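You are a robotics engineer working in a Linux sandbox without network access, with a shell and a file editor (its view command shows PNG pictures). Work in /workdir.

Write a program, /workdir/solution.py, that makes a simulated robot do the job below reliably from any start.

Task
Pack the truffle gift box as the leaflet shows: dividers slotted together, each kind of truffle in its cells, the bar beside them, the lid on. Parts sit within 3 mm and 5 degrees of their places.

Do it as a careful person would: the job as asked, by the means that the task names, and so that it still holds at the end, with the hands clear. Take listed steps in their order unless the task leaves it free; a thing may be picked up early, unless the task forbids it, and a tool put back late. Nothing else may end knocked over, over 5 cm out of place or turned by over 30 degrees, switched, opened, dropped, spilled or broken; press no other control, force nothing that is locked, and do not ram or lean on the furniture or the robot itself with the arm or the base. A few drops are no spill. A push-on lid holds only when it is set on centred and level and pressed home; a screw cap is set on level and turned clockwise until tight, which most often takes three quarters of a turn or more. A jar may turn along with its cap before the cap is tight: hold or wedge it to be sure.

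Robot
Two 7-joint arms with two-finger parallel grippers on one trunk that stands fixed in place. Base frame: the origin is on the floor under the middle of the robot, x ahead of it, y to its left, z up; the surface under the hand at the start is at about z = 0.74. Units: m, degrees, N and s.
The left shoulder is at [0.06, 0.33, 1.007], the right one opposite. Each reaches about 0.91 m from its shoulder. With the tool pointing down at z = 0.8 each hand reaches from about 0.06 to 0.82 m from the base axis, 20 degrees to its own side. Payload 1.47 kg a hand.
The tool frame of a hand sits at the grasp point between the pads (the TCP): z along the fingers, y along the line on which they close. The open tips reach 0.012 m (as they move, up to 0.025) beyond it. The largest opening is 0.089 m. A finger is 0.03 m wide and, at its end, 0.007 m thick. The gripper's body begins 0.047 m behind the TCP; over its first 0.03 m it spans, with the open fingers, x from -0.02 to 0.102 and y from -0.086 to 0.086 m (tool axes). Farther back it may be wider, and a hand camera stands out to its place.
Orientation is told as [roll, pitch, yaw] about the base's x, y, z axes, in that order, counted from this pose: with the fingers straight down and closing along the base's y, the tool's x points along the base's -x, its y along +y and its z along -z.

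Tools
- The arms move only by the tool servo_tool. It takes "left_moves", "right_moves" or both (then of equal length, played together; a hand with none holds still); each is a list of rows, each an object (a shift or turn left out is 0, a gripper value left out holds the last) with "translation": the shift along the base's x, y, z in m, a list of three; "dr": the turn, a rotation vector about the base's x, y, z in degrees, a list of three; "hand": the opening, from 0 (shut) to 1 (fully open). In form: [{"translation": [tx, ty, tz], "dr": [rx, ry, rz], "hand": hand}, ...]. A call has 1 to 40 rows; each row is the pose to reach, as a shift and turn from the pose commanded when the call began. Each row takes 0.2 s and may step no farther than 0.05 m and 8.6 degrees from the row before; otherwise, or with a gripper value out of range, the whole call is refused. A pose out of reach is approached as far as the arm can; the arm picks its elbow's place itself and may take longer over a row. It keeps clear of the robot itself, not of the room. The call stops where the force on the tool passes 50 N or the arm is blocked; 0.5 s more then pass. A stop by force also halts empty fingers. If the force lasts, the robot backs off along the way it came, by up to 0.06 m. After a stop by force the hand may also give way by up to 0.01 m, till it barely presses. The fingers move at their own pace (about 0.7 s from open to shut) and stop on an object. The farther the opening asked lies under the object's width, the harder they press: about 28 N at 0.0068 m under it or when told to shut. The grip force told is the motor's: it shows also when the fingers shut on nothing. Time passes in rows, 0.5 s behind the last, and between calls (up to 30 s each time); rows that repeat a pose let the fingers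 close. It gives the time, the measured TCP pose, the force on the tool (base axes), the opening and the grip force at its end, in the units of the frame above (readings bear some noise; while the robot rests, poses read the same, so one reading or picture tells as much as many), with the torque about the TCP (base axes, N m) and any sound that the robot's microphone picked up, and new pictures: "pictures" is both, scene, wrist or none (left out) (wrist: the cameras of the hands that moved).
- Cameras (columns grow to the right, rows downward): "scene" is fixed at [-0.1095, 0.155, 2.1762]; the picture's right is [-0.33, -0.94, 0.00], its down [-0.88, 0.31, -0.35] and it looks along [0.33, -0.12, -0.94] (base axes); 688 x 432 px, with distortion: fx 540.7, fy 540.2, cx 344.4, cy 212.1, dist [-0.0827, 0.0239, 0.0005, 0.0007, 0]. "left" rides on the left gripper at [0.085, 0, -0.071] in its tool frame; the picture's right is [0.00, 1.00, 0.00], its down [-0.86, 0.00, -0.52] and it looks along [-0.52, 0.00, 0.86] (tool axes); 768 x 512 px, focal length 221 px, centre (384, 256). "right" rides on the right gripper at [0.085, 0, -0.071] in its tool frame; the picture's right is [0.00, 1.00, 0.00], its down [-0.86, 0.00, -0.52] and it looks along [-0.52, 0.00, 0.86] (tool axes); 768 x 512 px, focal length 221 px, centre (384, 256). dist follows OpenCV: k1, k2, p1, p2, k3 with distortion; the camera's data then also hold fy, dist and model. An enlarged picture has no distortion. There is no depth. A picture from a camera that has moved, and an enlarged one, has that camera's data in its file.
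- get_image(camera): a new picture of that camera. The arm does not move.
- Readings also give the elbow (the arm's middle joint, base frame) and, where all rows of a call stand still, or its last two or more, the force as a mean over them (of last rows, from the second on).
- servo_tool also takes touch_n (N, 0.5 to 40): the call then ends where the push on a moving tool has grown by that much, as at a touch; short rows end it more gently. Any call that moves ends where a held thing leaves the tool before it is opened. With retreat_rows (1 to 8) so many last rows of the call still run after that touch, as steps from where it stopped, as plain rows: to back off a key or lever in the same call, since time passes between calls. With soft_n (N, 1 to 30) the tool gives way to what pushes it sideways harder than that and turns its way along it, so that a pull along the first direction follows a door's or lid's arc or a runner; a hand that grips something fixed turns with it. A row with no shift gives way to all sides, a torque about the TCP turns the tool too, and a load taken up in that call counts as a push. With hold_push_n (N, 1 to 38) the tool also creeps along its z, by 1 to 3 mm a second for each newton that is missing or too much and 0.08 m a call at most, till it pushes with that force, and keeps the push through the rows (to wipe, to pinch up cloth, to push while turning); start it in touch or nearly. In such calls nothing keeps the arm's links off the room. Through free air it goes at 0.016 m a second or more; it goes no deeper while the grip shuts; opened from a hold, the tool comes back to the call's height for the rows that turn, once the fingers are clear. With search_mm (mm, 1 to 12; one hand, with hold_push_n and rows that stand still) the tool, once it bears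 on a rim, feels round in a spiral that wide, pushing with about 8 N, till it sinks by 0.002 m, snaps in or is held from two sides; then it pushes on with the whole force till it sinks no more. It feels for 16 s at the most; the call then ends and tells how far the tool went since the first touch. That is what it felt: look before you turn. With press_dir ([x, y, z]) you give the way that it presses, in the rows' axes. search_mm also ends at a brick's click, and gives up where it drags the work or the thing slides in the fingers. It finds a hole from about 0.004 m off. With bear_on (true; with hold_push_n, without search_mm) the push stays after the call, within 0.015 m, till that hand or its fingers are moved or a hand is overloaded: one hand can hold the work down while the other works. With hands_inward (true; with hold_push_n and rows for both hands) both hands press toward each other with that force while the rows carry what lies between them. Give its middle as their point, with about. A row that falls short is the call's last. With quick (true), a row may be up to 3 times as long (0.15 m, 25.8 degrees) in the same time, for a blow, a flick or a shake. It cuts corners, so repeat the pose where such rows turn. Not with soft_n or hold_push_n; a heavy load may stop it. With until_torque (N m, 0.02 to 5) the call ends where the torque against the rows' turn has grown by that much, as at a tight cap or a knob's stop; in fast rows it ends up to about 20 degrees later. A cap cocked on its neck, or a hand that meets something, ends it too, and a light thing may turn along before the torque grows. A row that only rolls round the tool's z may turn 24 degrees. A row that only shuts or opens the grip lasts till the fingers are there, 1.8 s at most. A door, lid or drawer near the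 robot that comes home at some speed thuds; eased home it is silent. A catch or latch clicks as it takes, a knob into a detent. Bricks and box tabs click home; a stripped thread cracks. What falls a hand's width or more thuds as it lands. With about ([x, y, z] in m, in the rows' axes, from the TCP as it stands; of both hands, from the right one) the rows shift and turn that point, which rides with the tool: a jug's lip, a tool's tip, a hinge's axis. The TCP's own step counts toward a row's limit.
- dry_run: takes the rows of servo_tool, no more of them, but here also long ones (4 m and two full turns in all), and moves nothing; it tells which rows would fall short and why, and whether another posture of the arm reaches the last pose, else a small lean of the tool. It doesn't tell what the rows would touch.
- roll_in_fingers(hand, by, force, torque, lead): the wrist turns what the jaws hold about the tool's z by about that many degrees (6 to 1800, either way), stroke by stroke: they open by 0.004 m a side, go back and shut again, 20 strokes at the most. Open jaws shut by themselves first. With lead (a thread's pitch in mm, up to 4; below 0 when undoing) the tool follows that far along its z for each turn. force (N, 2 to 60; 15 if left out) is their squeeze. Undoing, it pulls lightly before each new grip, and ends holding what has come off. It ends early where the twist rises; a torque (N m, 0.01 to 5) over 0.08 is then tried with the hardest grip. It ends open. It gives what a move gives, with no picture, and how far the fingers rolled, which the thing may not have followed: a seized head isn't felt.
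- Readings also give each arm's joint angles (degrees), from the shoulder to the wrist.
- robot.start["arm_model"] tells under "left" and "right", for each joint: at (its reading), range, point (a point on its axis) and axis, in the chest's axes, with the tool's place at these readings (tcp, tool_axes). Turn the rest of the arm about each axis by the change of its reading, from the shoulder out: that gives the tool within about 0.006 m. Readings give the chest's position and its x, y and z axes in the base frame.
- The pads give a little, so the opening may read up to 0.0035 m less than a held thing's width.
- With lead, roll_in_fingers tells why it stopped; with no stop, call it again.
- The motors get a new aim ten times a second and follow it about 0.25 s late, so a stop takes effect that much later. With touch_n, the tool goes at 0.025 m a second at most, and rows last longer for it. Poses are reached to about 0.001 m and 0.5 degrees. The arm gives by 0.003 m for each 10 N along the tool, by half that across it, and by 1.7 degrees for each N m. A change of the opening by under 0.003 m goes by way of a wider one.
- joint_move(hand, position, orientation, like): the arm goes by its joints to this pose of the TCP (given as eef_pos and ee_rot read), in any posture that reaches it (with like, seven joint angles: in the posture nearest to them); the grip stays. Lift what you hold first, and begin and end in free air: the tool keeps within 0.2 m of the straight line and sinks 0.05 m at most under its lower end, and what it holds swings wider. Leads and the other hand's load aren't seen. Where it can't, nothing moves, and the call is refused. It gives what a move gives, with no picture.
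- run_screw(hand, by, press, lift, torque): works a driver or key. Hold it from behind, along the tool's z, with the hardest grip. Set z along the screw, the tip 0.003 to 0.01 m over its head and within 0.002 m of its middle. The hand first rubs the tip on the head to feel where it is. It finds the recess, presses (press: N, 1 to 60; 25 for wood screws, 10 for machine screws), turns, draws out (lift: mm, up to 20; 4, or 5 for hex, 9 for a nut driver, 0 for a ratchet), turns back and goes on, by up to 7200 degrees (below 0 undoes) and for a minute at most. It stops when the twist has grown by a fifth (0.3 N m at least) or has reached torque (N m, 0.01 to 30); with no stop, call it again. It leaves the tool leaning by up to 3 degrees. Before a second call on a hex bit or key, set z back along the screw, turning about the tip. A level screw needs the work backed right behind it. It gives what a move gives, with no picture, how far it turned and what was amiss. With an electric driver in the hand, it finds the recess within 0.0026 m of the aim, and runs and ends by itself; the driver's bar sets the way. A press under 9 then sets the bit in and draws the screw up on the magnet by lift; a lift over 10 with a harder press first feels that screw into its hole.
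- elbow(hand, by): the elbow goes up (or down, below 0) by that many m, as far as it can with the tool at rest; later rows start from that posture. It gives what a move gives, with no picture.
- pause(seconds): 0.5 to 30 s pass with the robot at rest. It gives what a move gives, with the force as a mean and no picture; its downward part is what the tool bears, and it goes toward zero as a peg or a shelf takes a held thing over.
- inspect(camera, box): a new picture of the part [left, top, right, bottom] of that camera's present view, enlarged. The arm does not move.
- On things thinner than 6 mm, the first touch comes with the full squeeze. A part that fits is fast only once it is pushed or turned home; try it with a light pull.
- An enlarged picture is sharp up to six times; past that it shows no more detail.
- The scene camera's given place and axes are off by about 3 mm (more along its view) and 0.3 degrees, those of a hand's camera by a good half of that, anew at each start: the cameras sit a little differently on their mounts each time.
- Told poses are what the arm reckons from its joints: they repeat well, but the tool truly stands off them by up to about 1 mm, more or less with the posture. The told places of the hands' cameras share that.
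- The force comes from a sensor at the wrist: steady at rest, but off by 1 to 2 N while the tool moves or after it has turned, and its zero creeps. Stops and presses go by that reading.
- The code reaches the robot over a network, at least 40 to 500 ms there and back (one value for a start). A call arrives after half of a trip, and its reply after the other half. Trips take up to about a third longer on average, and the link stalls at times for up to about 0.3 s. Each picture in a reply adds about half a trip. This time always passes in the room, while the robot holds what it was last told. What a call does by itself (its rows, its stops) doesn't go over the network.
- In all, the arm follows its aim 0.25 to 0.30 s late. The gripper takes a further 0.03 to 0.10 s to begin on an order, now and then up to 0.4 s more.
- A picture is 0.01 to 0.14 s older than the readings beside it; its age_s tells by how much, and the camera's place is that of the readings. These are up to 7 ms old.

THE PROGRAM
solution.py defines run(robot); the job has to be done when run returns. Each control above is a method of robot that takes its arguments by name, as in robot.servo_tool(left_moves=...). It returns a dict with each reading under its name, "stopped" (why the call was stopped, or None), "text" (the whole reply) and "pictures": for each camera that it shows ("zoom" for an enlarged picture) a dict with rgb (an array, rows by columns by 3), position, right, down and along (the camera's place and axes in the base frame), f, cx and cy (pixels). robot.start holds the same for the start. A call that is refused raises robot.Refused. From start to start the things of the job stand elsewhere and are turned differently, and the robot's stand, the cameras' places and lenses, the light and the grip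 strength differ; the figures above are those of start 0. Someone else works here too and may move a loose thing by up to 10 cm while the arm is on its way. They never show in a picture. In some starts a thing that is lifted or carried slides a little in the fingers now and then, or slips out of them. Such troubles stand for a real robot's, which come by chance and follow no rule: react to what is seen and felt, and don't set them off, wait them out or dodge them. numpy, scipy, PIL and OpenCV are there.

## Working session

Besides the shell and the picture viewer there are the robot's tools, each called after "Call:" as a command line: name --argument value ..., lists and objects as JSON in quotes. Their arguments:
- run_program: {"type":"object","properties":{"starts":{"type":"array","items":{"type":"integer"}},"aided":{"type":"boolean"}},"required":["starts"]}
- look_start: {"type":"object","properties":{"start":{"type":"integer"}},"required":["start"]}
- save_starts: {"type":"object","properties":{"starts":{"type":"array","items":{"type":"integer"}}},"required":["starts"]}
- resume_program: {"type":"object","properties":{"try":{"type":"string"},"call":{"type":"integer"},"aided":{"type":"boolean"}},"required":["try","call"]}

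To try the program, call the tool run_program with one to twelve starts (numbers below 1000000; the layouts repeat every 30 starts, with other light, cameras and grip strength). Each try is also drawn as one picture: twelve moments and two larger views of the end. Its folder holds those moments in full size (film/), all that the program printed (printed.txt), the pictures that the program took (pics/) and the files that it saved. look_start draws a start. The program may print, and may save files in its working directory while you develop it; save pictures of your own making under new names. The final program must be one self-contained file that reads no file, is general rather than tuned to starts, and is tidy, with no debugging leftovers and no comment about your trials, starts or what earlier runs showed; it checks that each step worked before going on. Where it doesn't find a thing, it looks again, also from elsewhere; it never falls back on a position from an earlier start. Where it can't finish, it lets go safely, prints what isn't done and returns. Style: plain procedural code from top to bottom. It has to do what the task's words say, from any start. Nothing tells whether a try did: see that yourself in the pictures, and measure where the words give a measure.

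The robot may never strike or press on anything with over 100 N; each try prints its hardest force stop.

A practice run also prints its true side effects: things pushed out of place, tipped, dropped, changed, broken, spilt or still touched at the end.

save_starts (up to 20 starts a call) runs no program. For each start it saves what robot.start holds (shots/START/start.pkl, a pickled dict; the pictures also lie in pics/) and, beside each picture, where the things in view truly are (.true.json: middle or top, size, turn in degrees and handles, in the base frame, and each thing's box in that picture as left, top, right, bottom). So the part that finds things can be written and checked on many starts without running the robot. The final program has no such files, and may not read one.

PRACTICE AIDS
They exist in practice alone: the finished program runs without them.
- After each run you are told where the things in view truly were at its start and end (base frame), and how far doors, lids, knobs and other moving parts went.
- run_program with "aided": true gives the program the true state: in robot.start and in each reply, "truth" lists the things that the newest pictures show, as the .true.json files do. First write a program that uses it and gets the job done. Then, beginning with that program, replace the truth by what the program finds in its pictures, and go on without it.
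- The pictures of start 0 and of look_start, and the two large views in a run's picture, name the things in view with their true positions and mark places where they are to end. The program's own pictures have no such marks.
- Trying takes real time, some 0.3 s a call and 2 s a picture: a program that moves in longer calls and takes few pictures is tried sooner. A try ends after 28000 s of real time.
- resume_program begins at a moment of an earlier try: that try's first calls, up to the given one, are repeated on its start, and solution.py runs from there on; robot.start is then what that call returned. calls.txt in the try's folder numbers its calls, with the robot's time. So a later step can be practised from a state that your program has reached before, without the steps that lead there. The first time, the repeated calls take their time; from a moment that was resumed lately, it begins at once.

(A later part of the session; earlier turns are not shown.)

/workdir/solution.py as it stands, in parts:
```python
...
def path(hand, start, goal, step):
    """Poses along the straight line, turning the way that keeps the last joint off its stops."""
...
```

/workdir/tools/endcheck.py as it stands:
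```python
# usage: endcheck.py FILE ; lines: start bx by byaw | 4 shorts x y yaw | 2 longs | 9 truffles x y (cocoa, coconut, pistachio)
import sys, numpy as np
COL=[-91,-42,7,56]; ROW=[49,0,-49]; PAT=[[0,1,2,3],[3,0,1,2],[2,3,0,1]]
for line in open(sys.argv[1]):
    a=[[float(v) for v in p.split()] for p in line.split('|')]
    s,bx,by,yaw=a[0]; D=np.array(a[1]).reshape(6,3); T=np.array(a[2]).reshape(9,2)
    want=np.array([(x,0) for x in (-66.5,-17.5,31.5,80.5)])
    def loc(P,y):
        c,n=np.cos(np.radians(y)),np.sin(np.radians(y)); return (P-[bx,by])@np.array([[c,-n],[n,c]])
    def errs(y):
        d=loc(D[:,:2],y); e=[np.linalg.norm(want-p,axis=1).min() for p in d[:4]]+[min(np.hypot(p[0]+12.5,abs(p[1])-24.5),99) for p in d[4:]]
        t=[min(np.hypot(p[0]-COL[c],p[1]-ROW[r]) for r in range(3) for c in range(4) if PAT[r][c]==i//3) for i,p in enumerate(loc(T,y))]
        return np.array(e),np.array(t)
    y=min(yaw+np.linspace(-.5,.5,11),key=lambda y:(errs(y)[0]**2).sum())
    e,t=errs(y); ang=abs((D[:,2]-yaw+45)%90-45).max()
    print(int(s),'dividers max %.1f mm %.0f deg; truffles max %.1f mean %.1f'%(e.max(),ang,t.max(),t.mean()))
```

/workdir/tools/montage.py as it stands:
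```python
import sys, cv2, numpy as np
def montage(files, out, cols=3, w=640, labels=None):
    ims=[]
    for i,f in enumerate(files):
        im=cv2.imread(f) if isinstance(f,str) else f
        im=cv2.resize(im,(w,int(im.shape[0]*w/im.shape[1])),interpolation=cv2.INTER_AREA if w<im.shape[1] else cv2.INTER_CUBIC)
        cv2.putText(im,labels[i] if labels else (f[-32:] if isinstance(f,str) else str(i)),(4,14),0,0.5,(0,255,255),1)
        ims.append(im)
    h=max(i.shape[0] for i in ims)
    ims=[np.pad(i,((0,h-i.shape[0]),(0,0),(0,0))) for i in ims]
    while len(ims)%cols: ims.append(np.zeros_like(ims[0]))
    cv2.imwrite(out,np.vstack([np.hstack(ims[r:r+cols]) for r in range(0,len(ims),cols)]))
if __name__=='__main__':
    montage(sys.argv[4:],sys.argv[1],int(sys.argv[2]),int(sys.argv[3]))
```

View /workdir/view/a.png

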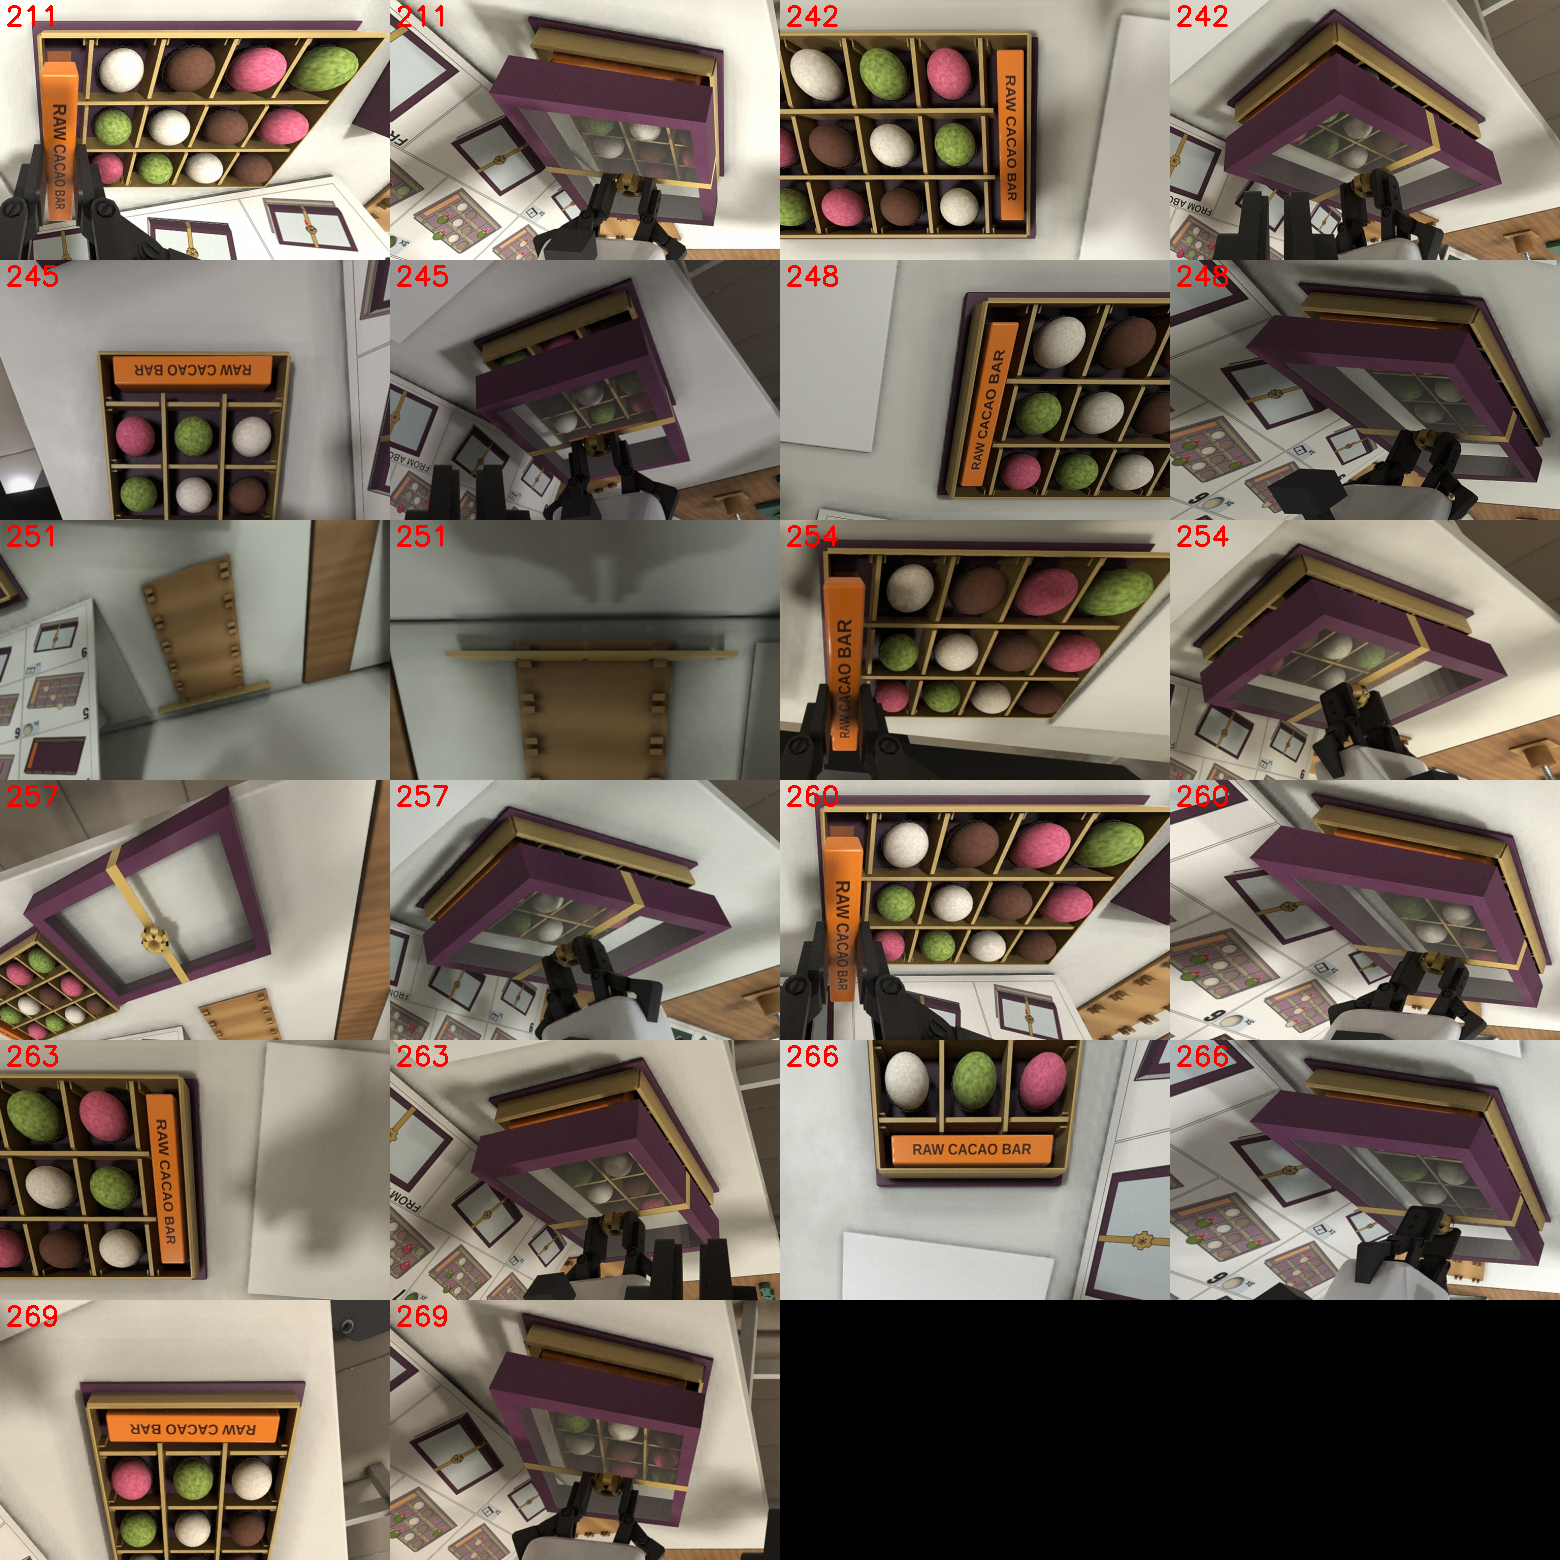

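Call:
run_program --starts '[251,273,276,279,281]' --aided false

```text
start 251: the program ran to its end; ended at 1102 s after 715 calls; force stops 0; side effects: none; picture: runs/058_start251/film.png
truly, at the start (base frame, m): gift box middle [0.433, 0.165, 0.753], turned -90.0 degrees; short card divider middle [0.549, 0.503, 0.755], turned -91.0 degrees; short card divider middle [0.582, 0.502, 0.755], turned -91.0 degrees; short card divider middle [0.615, 0.502, 0.755], turned -91.0 degrees; short card divider middle [0.648, 0.502, 0.755], turned -91.0 degrees; long card divider middle [0.681, 0.501, 0.755], turned -91.0 degrees; long card divider middle [0.714, 0.501, 0.755], turned -91.0 degrees; cocoa truffle middle [0.275, -0.034, 0.756], turned -177.0 degrees; cocoa truffle middle [0.409, 0.021, 0.756], turned -16.0 degrees; cocoa truffle middle [0.469, -0.039, 0.762], turned -90.0 degrees; coconut truffle middle [0.333, -0.086, 0.762], turned 30.0 degrees; coconut truffle middle [0.395, -0.109, 0.762], turned -40.0 degrees; coconut truffle middle [0.469, -0.103, 0.762], turned -90.0 degrees; pistachio truffle middle [0.28, -0.189, 0.756], turned -142.0 degrees; pistachio truffle middle [0.411, -0.183, 0.762], turned 48.0 degrees; pistachio truffle middle [0.469, -0.167, 0.762], turned -90.0 degrees
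truly, at the end (base frame, m): gift box middle [0.434, 0.165, 0.753], turned -90.0 degrees; short card divider middle [0.434, 0.232, 0.755], turned 0.0 degrees; short card divider middle [0.434, 0.183, 0.755], turned 179.0 degrees; short card divider middle [0.434, 0.134, 0.755], turned 180.0 degrees; short card divider middle [0.433, 0.085, 0.755], turned 179.0 degrees; long card divider middle [0.458, 0.177, 0.755], turned -90.0 degrees; long card divider middle [0.41, 0.177, 0.755], turned -90.0 degrees; cocoa truffle middle [0.385, 0.16, 0.761], turned -146.0 degrees; cocoa truffle middle [0.434, 0.208, 0.761], turned 22.0 degrees; cocoa truffle middle [0.484, 0.256, 0.761], turned -45.0 degrees; coconut truffle middle [0.385, 0.11, 0.761], turned 60.0 degrees; coconut truffle middle [0.435, 0.159, 0.761], turned -13.0 degrees; coconut truffle middle [0.484, 0.207, 0.761], turned -45.0 degrees; pistachio truffle middle [0.385, 0.258, 0.761], turned -166.0 degrees; pistachio truffle middle [0.483, 0.158, 0.761], turned 74.0 degrees; pistachio truffle middle [0.434, 0.109, 0.761], turned -60.0 degrees
The box is packed and closed.

start 273: the program ran to its end; ended at 1003 s after 657 calls; force stops 0; side effects: none; picture: runs/058_start273/film.png
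truly, at the start (base frame, m): gift box middle [0.401, 0.095, 0.753], turned 3.0 degrees; short card divider middle [0.502, 0.406, 0.755], turned -89.0 degrees; short card divider middle [0.535, 0.406, 0.755], turned -89.0 degrees; short card divider middle [0.568, 0.407, 0.755], turned -89.0 degrees; short card divider middle [0.601, 0.408, 0.755], turned -89.0 degrees; long card divider middle [0.634, 0.408, 0.755], turned -89.0 degrees; long card divider middle [0.667, 0.408, 0.755], turned -89.0 degrees; cocoa truffle middle [0.34, -0.029, 0.756], turned -166.0 degrees; cocoa truffle middle [0.412, -0.104, 0.762], turned -175.0 degrees; cocoa truffle middle [0.469, -0.139, 0.762], turned -90.0 degrees; coconut truffle middle [0.348, -0.159, 0.762], turned -176.0 degrees; coconut truffle middle [0.405, -0.203, 0.762], turned -90.0 degrees; coconut truffle middle [0.469, -0.203, 0.762], turned -90.0 degrees; pistachio truffle middle [0.283, -0.312, 0.756], turned -50.0 degrees; pistachio truffle middle [0.364, -0.259, 0.762], turned 47.0 degrees; pistachio truffle middle [0.485, -0.272, 0.762], turned 100.0 degrees
truly, at the end (base frame, m): gift box middle [0.401, 0.094, 0.753], turned 3.0 degrees; short card divider middle [0.335, 0.091, 0.755], turned -87.0 degrees; short card divider middle [0.384, 0.093, 0.755], turned -87.0 degrees; short card divider middle [0.433, 0.095, 0.755], turned -87.0 degrees; short card divider middle [0.481, 0.097, 0.755], turned -87.0 degrees; long card divider middle [0.388, 0.118, 0.755], turned 3.0 degrees; long card divider middle [0.39, 0.068, 0.755], turned 3.0 degrees; cocoa truffle middle [0.41, 0.045, 0.761], turned 119.0 degrees; cocoa truffle middle [0.359, 0.092, 0.761], turned -162.0 degrees; cocoa truffle middle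 [0.308, 0.139, 0.761], turned -163.0 degrees; coconut truffle middle [0.46, 0.047, 0.761], turned 124.0 degrees; coconut truffle middle [0.357, 0.141, 0.761], turned 18.0 degrees; coconut truffle middle [0.408, 0.094, 0.761], turned -44.0 degrees; pistachio truffle middle [0.457, 0.097, 0.761], turned -38.0 degrees; pistachio truffle middle [0.406, 0.144, 0.761], turned -13.0 degrees; pistachio truffle middle [0.312, 0.04, 0.761], turned 114.0 degrees
The divider slipped out of the fingers.
The box is packed and closed.

start 276: the program ran to its end; ended at 1006 s after 653 calls; force stops 0; side effects: none; picture: runs/058_start276/film.png
truly, at the start (base frame, m): gift box middle [0.484, -0.005, 0.753], turned -91.0 degrees; short card divider middle [0.563, 0.398, 0.755], turned -97.0 degrees; short card divider middle [0.595, 0.394, 0.755], turned -97.0 degrees; short card divider middle [0.628, 0.39, 0.755], turned -97.0 degrees; short card divider middle [0.661, 0.386, 0.755], turned -97.0 degrees; long card divider middle [0.694, 0.381, 0.755], turned -97.0 degrees; long card divider middle [0.726, 0.377, 0.755], turned -97.0 degrees; cocoa truffle middle [0.391, -0.189, 0.762], turned -90.0 degrees; cocoa truffle middle [0.469, -0.167, 0.762], turned 168.0 degrees; cocoa truffle middle [0.519, -0.189, 0.762], turned -90.0 degrees; coconut truffle middle [0.34, -0.232, 0.756], turned -75.0 degrees; coconut truffle middle [0.444, -0.229, 0.762], turned -156.0 degrees; coconut truffle middle [0.567, -0.262, 0.759], turned 128.0 degrees; pistachio truffle middle [0.326, -0.364, 0.756], turned 73.0 degrees; pistachio truffle middle [0.444, -0.298, 0.762], turned -46.0 degrees; pistachio truffle middle [0.581, -0.327, 0.756], turned -133.0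 degrees
truly, at the end (base frame, m): gift box middle [0.485, -0.007, 0.753], turned -91.0 degrees; short card divider middle [0.486, 0.06, 0.755], turned 179.0 degrees; short card divider middle [0.485, 0.011, 0.755], turned 179.0 degrees; short card divider middle [0.484, -0.038, 0.755], turned 179.0 degrees; short card divider middle [0.483, -0.087, 0.755], turned 179.0 degrees; long card divider middle [0.51, 0.005, 0.755], turned -91.0 degrees; long card divider middle [0.461, 0.006, 0.755], turned -91.0 degrees; cocoa truffle middle [0.535, 0.084, 0.761], turned -76.0 degrees; cocoa truffle middle [0.486, 0.036, 0.761], turned -176.0 degrees; cocoa truffle middle [0.436, -0.013, 0.761], turned -76.0 degrees; coconut truffle middle [0.485, -0.014, 0.761], turned -60.0 degrees; coconut truffle middle [0.535, 0.034, 0.761], turned -138.0 degrees; coconut truffle middle [0.435, -0.062, 0.761], turned 141.0 degrees; pistachio truffle middle [0.483, -0.062, 0.761], turned 118.0 degrees; pistachio truffle middle [0.534, -0.014, 0.761], turned -16.0 degrees; pistachio truffle middle [0.438, 0.085, 0.761], turned 124.0 degrees
The box is packed and closed.

start 279: the program ran to its end; ended at 1115 s after 789 calls; force stops 0; side effects: none; picture: runs/058_start279/film.png
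truly, at the start (base frame, m): gift box middle [0.517, 0.026, 0.753], turned -95.0 degrees; short card divider middle [0.598, 0.389, 0.755], turned -95.0 degrees; short card divider middle [0.631, 0.386, 0.755], turned -95.0 degrees; short card divider middle [0.664, 0.383, 0.755], turned -95.0 degrees; short card divider middle [0.697, 0.381, 0.755], turned -95.0 degrees; long card divider middle [0.729, 0.377, 0.755], turned -95.0 degrees; long card divider middle [0.762, 0.374, 0.755], turned -95.0 degrees; cocoa truffle middle [0.407, -0.142, 0.759], turned 32.0 degrees; cocoa truffle middle [0.544, -0.173, 0.762], turned -121.0 degrees; cocoa truffle middle [0.61, -0.171, 0.762], turned 53.0 degrees; coconut truffle middle [0.452, -0.242, 0.762], turned -93.0 degrees; coconut truffle middle [0.51, -0.256, 0.762], turned -176.0 degrees; coconut truffle middle [0.595, -0.248, 0.762], turned 70.0 degrees; pistachio truffle middle [0.431, -0.304, 0.762], turned -20.0 degrees; pistachio truffle middle [0.512, -0.309, 0.762], turned -93.0 degrees; pistachio truffle middle [0.576, -0.313, 0.762], turned -93.0 degrees
truly, at the end (base frame, m): gift box middle [0.518, 0.024, 0.753], turned -96.0 degrees; short card divider middle [0.524, 0.09, 0.755], turned 174.0 degrees; short card divider middle [0.52, 0.042, 0.755], turned 174.0 degrees; short card divider middle [0.515, -0.007, 0.755], turned 174.0 degrees; short card divider middle [0.51, -0.056, 0.755], turned 174.0 degrees; long card divider middle [0.544, 0.034, 0.755], turned -96.0 degrees; long card divider middle [0.495, 0.039, 0.755], turned -96.0 degrees; cocoa truffle middle [0.469, 0.022, 0.761], turned 45.0 degrees; cocoa truffle middle [0.575, 0.111, 0.761], turned -120.0 degrees; cocoa truffle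 middle [0.522, 0.067, 0.761], turned 82.0 degrees; coconut truffle middle [0.464, -0.027, 0.761], turned -79.0 degrees; coconut truffle middle [0.571, 0.062, 0.761], turned -163.0 degrees; coconut truffle middle [0.518, 0.017, 0.761], turned 85.0 degrees; pistachio truffle middle [0.478, 0.119, 0.761], turned -50.0 degrees; pistachio truffle middle [0.567, 0.012, 0.761], turned -62.0 degrees; pistachio truffle middle [0.512, -0.031, 0.761], turned -63.0 degrees
A truffle slipped out of the fingers.
A truffle slipped out of the fingers.
A truffle slipped out of the fingers.
The box is packed and closed.

start 281: the program ran to its end; ended at 1094 s after 757 calls; force stops 0; side effects: none; picture: runs/058_start281/film.png
truly, at the start (base frame, m): gift box middle [0.433, 0.165, 0.753], turned -90.0 degrees; short card divider middle [0.549, 0.503, 0.755], turned -91.0 degrees; short card divider middle [0.582, 0.502, 0.755], turned -91.0 degrees; short card divider middle [0.615, 0.502, 0.755], turned -91.0 degrees; short card divider middle [0.648, 0.502, 0.755], turned -91.0 degrees; long card divider middle [0.681, 0.501, 0.755], turned -91.0 degrees; long card divider middle [0.714, 0.501, 0.755], turned -91.0 degrees; cocoa truffle middle [0.275, -0.034, 0.756], turned -177.0 degrees; cocoa truffle middle [0.409, 0.021, 0.756], turned -16.0 degrees; cocoa truffle middle [0.469, -0.039, 0.762], turned -90.0 degrees; coconut truffle middle [0.333, -0.086, 0.762], turned 30.0 degrees; coconut truffle middle [0.395, -0.109, 0.762], turned -40.0 degrees; coconut truffle middle [0.469, -0.103, 0.762], turned -90.0 degrees; pistachio truffle middle [0.28, -0.189, 0.756], turned -142.0 degrees; pistachio truffle middle [0.411, -0.183, 0.762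], turned 48.0 degrees; pistachio truffle middle [0.469, -0.167, 0.762], turned -90.0 degrees
truly, at the end (base frame, m): gift box middle [0.434, 0.164, 0.753], turned -90.0 degrees; short card divider middle [0.433, 0.231, 0.755], turned 0.0 degrees; short card divider middle [0.433, 0.182, 0.755], turned -180.0 degrees; short card divider middle [0.433, 0.133, 0.755], turned -180.0 degrees; short card divider middle [0.434, 0.084, 0.755], turned -180.0 degrees; long card divider middle [0.458, 0.177, 0.755], turned -90.0 degrees; long card divider middle [0.409, 0.177, 0.755], turned -90.0 degrees; cocoa truffle middle [0.384, 0.157, 0.761], turned -145.0 degrees; cocoa truffle middle [0.433, 0.206, 0.761], turned 18.0 degrees; cocoa truffle middle [0.483, 0.256, 0.761], turned -134.0 degrees; coconut truffle middle [0.384, 0.109, 0.761], turned 60.0 degrees; coconut truffle middle [0.482, 0.207, 0.761], turned -12.0 degrees; coconut truffle middle [0.433, 0.157, 0.761], turned -45.0 degrees; pistachio truffle middle [0.384, 0.255, 0.761], turned -166.0 degrees; pistachio truffle middle [0.482, 0.158, 0.761], turned 76.0 degrees; pistachio truffle middle [0.435, 0.108, 0.761], turned -60.0 degrees
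The divider slipped out of the fingers.
The box is packed and closed.
```

```bash
cd /workdir && cmp solution.py runs/058_start281/solution.py && echo "solution.py is the file last run" && cat > view/e58.txt <<'EOF'
251 434 165 -90 | 434 232 0 434 183 179 434 134 180 433 85 179 458 177 -90 410 177 -90 | 385 160 434 208 484 256 385 110 435 159 484 207 385 258 483 158 434 109
273 401 94 3 | 335 91 -87 384 93 -87 433 95 -87 481 97 -87 388 118 3 390 68 3 | 410 45 359 92 308 139 460 47 357 141 408 94 457 97 406 144 312 40
276 485 -7 -91 | 486 60 179 485 11 179 484 -38 179 483 -87 179 510 5 -91 461 6 -91 | 535 84 486 36 436 -13 485 -14 535 34 435 -62 483 -62 534 -14 438 85
279 518 24 -96 | 524 90 174 520 42 174 515 -7 174 510 -56 174 544 34 -96 495 39 -96 | 469 22 575 111 522 67 464 -27 571 62 518 17 478 119 567 12 512 -31
281 434 164 -90 | 433 231 0 433 182 -180 433 133 -180 434 84 -180 458 177 -90 409 177 -90 | 384 157 433 206 483 256 384 109 482 207 433 157 384 255 482 158 435 108
EOF
python3 tools/endcheck.py view/e58.txt; python3 - <<'EOF'
import sys,glob,cv2
sys.path.insert(0,'tools')
from montage import montage
ds=['057_start%d'%s for s in (254,257,260,263,266,269)]+['058_start%d'%s for s in (251,273,276,279,281)]
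montage([sorted(glob.glob(f'runs/{d}/pics/*.png'),key=lambda f:int(f.split('/')[-1].split('_')[0]))[-2] for d in ds],'view/a.png',4,420,ds)
EOF
```

```text
solution.py is the file last run
251 dividers max 0.8 mm 1 deg; truffles max 1.8 mean 1.0
273 dividers max 1.1 mm 0 deg; truffles max 1.1 mean 0.5
276 dividers max 0.6 mm 0 deg; truffles max 1.4 mean 0.6
279 dividers max 0.7 mm 0 deg; truffles max 1.4 mean 0.8
281 dividers max 1.3 mm 0 deg; truffles max 1.8 mean 1.0
```

View /workdir/view/a.png

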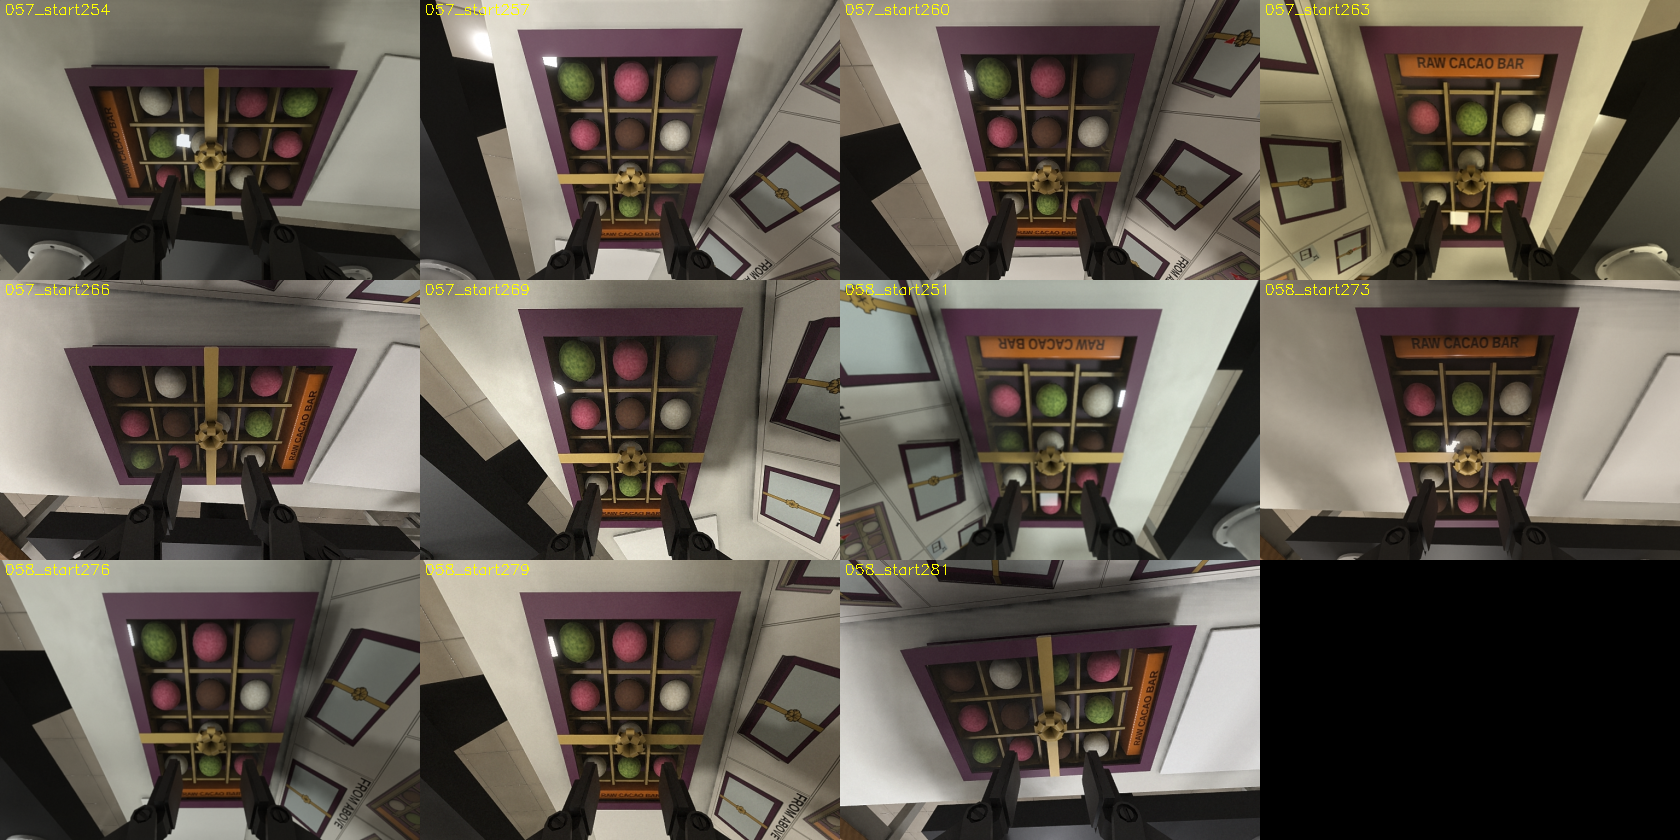

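View /workdir/runs/058_start281/film.png

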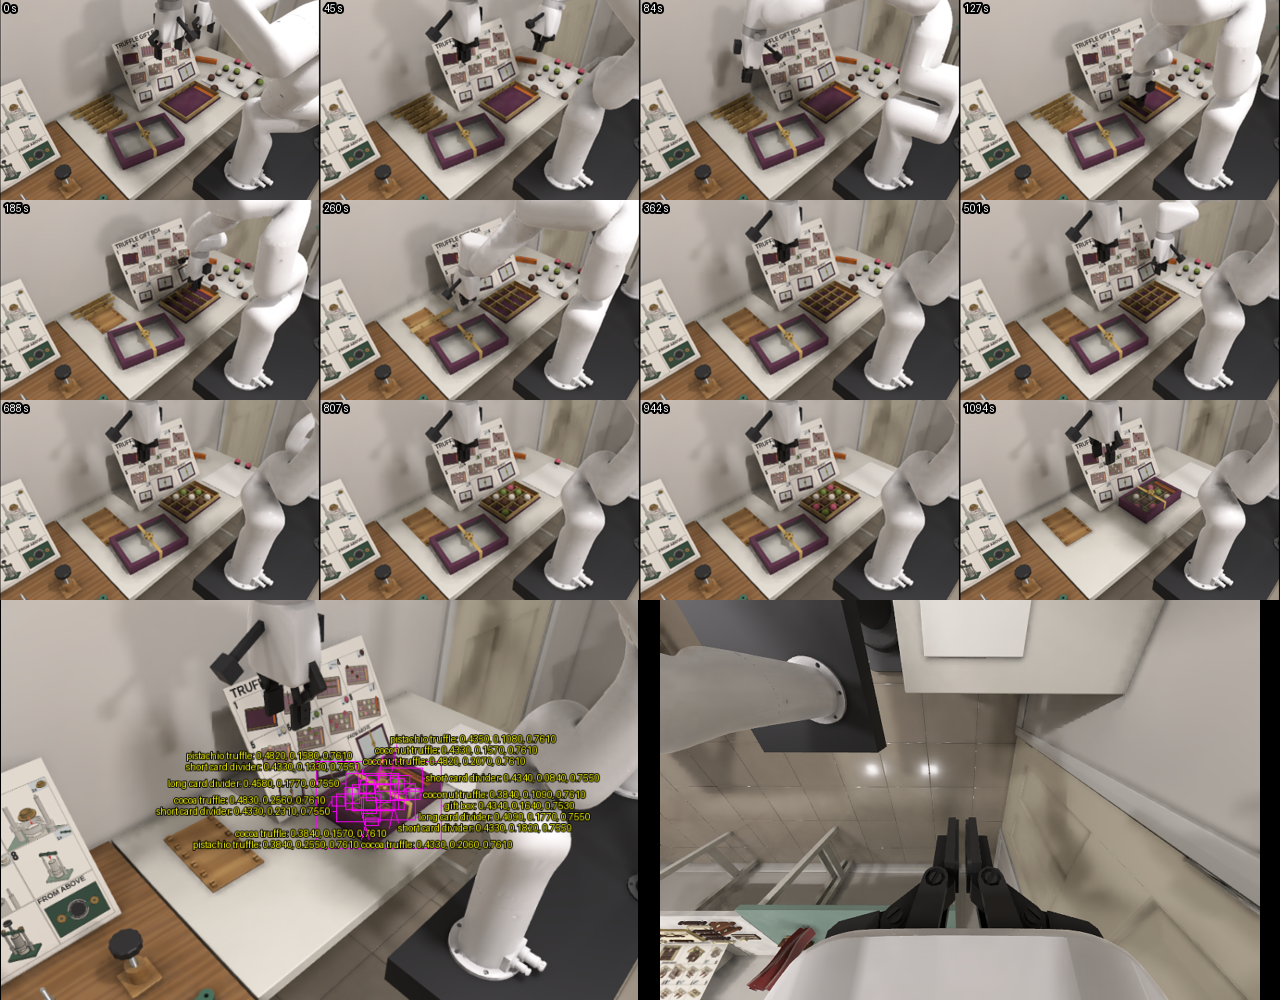

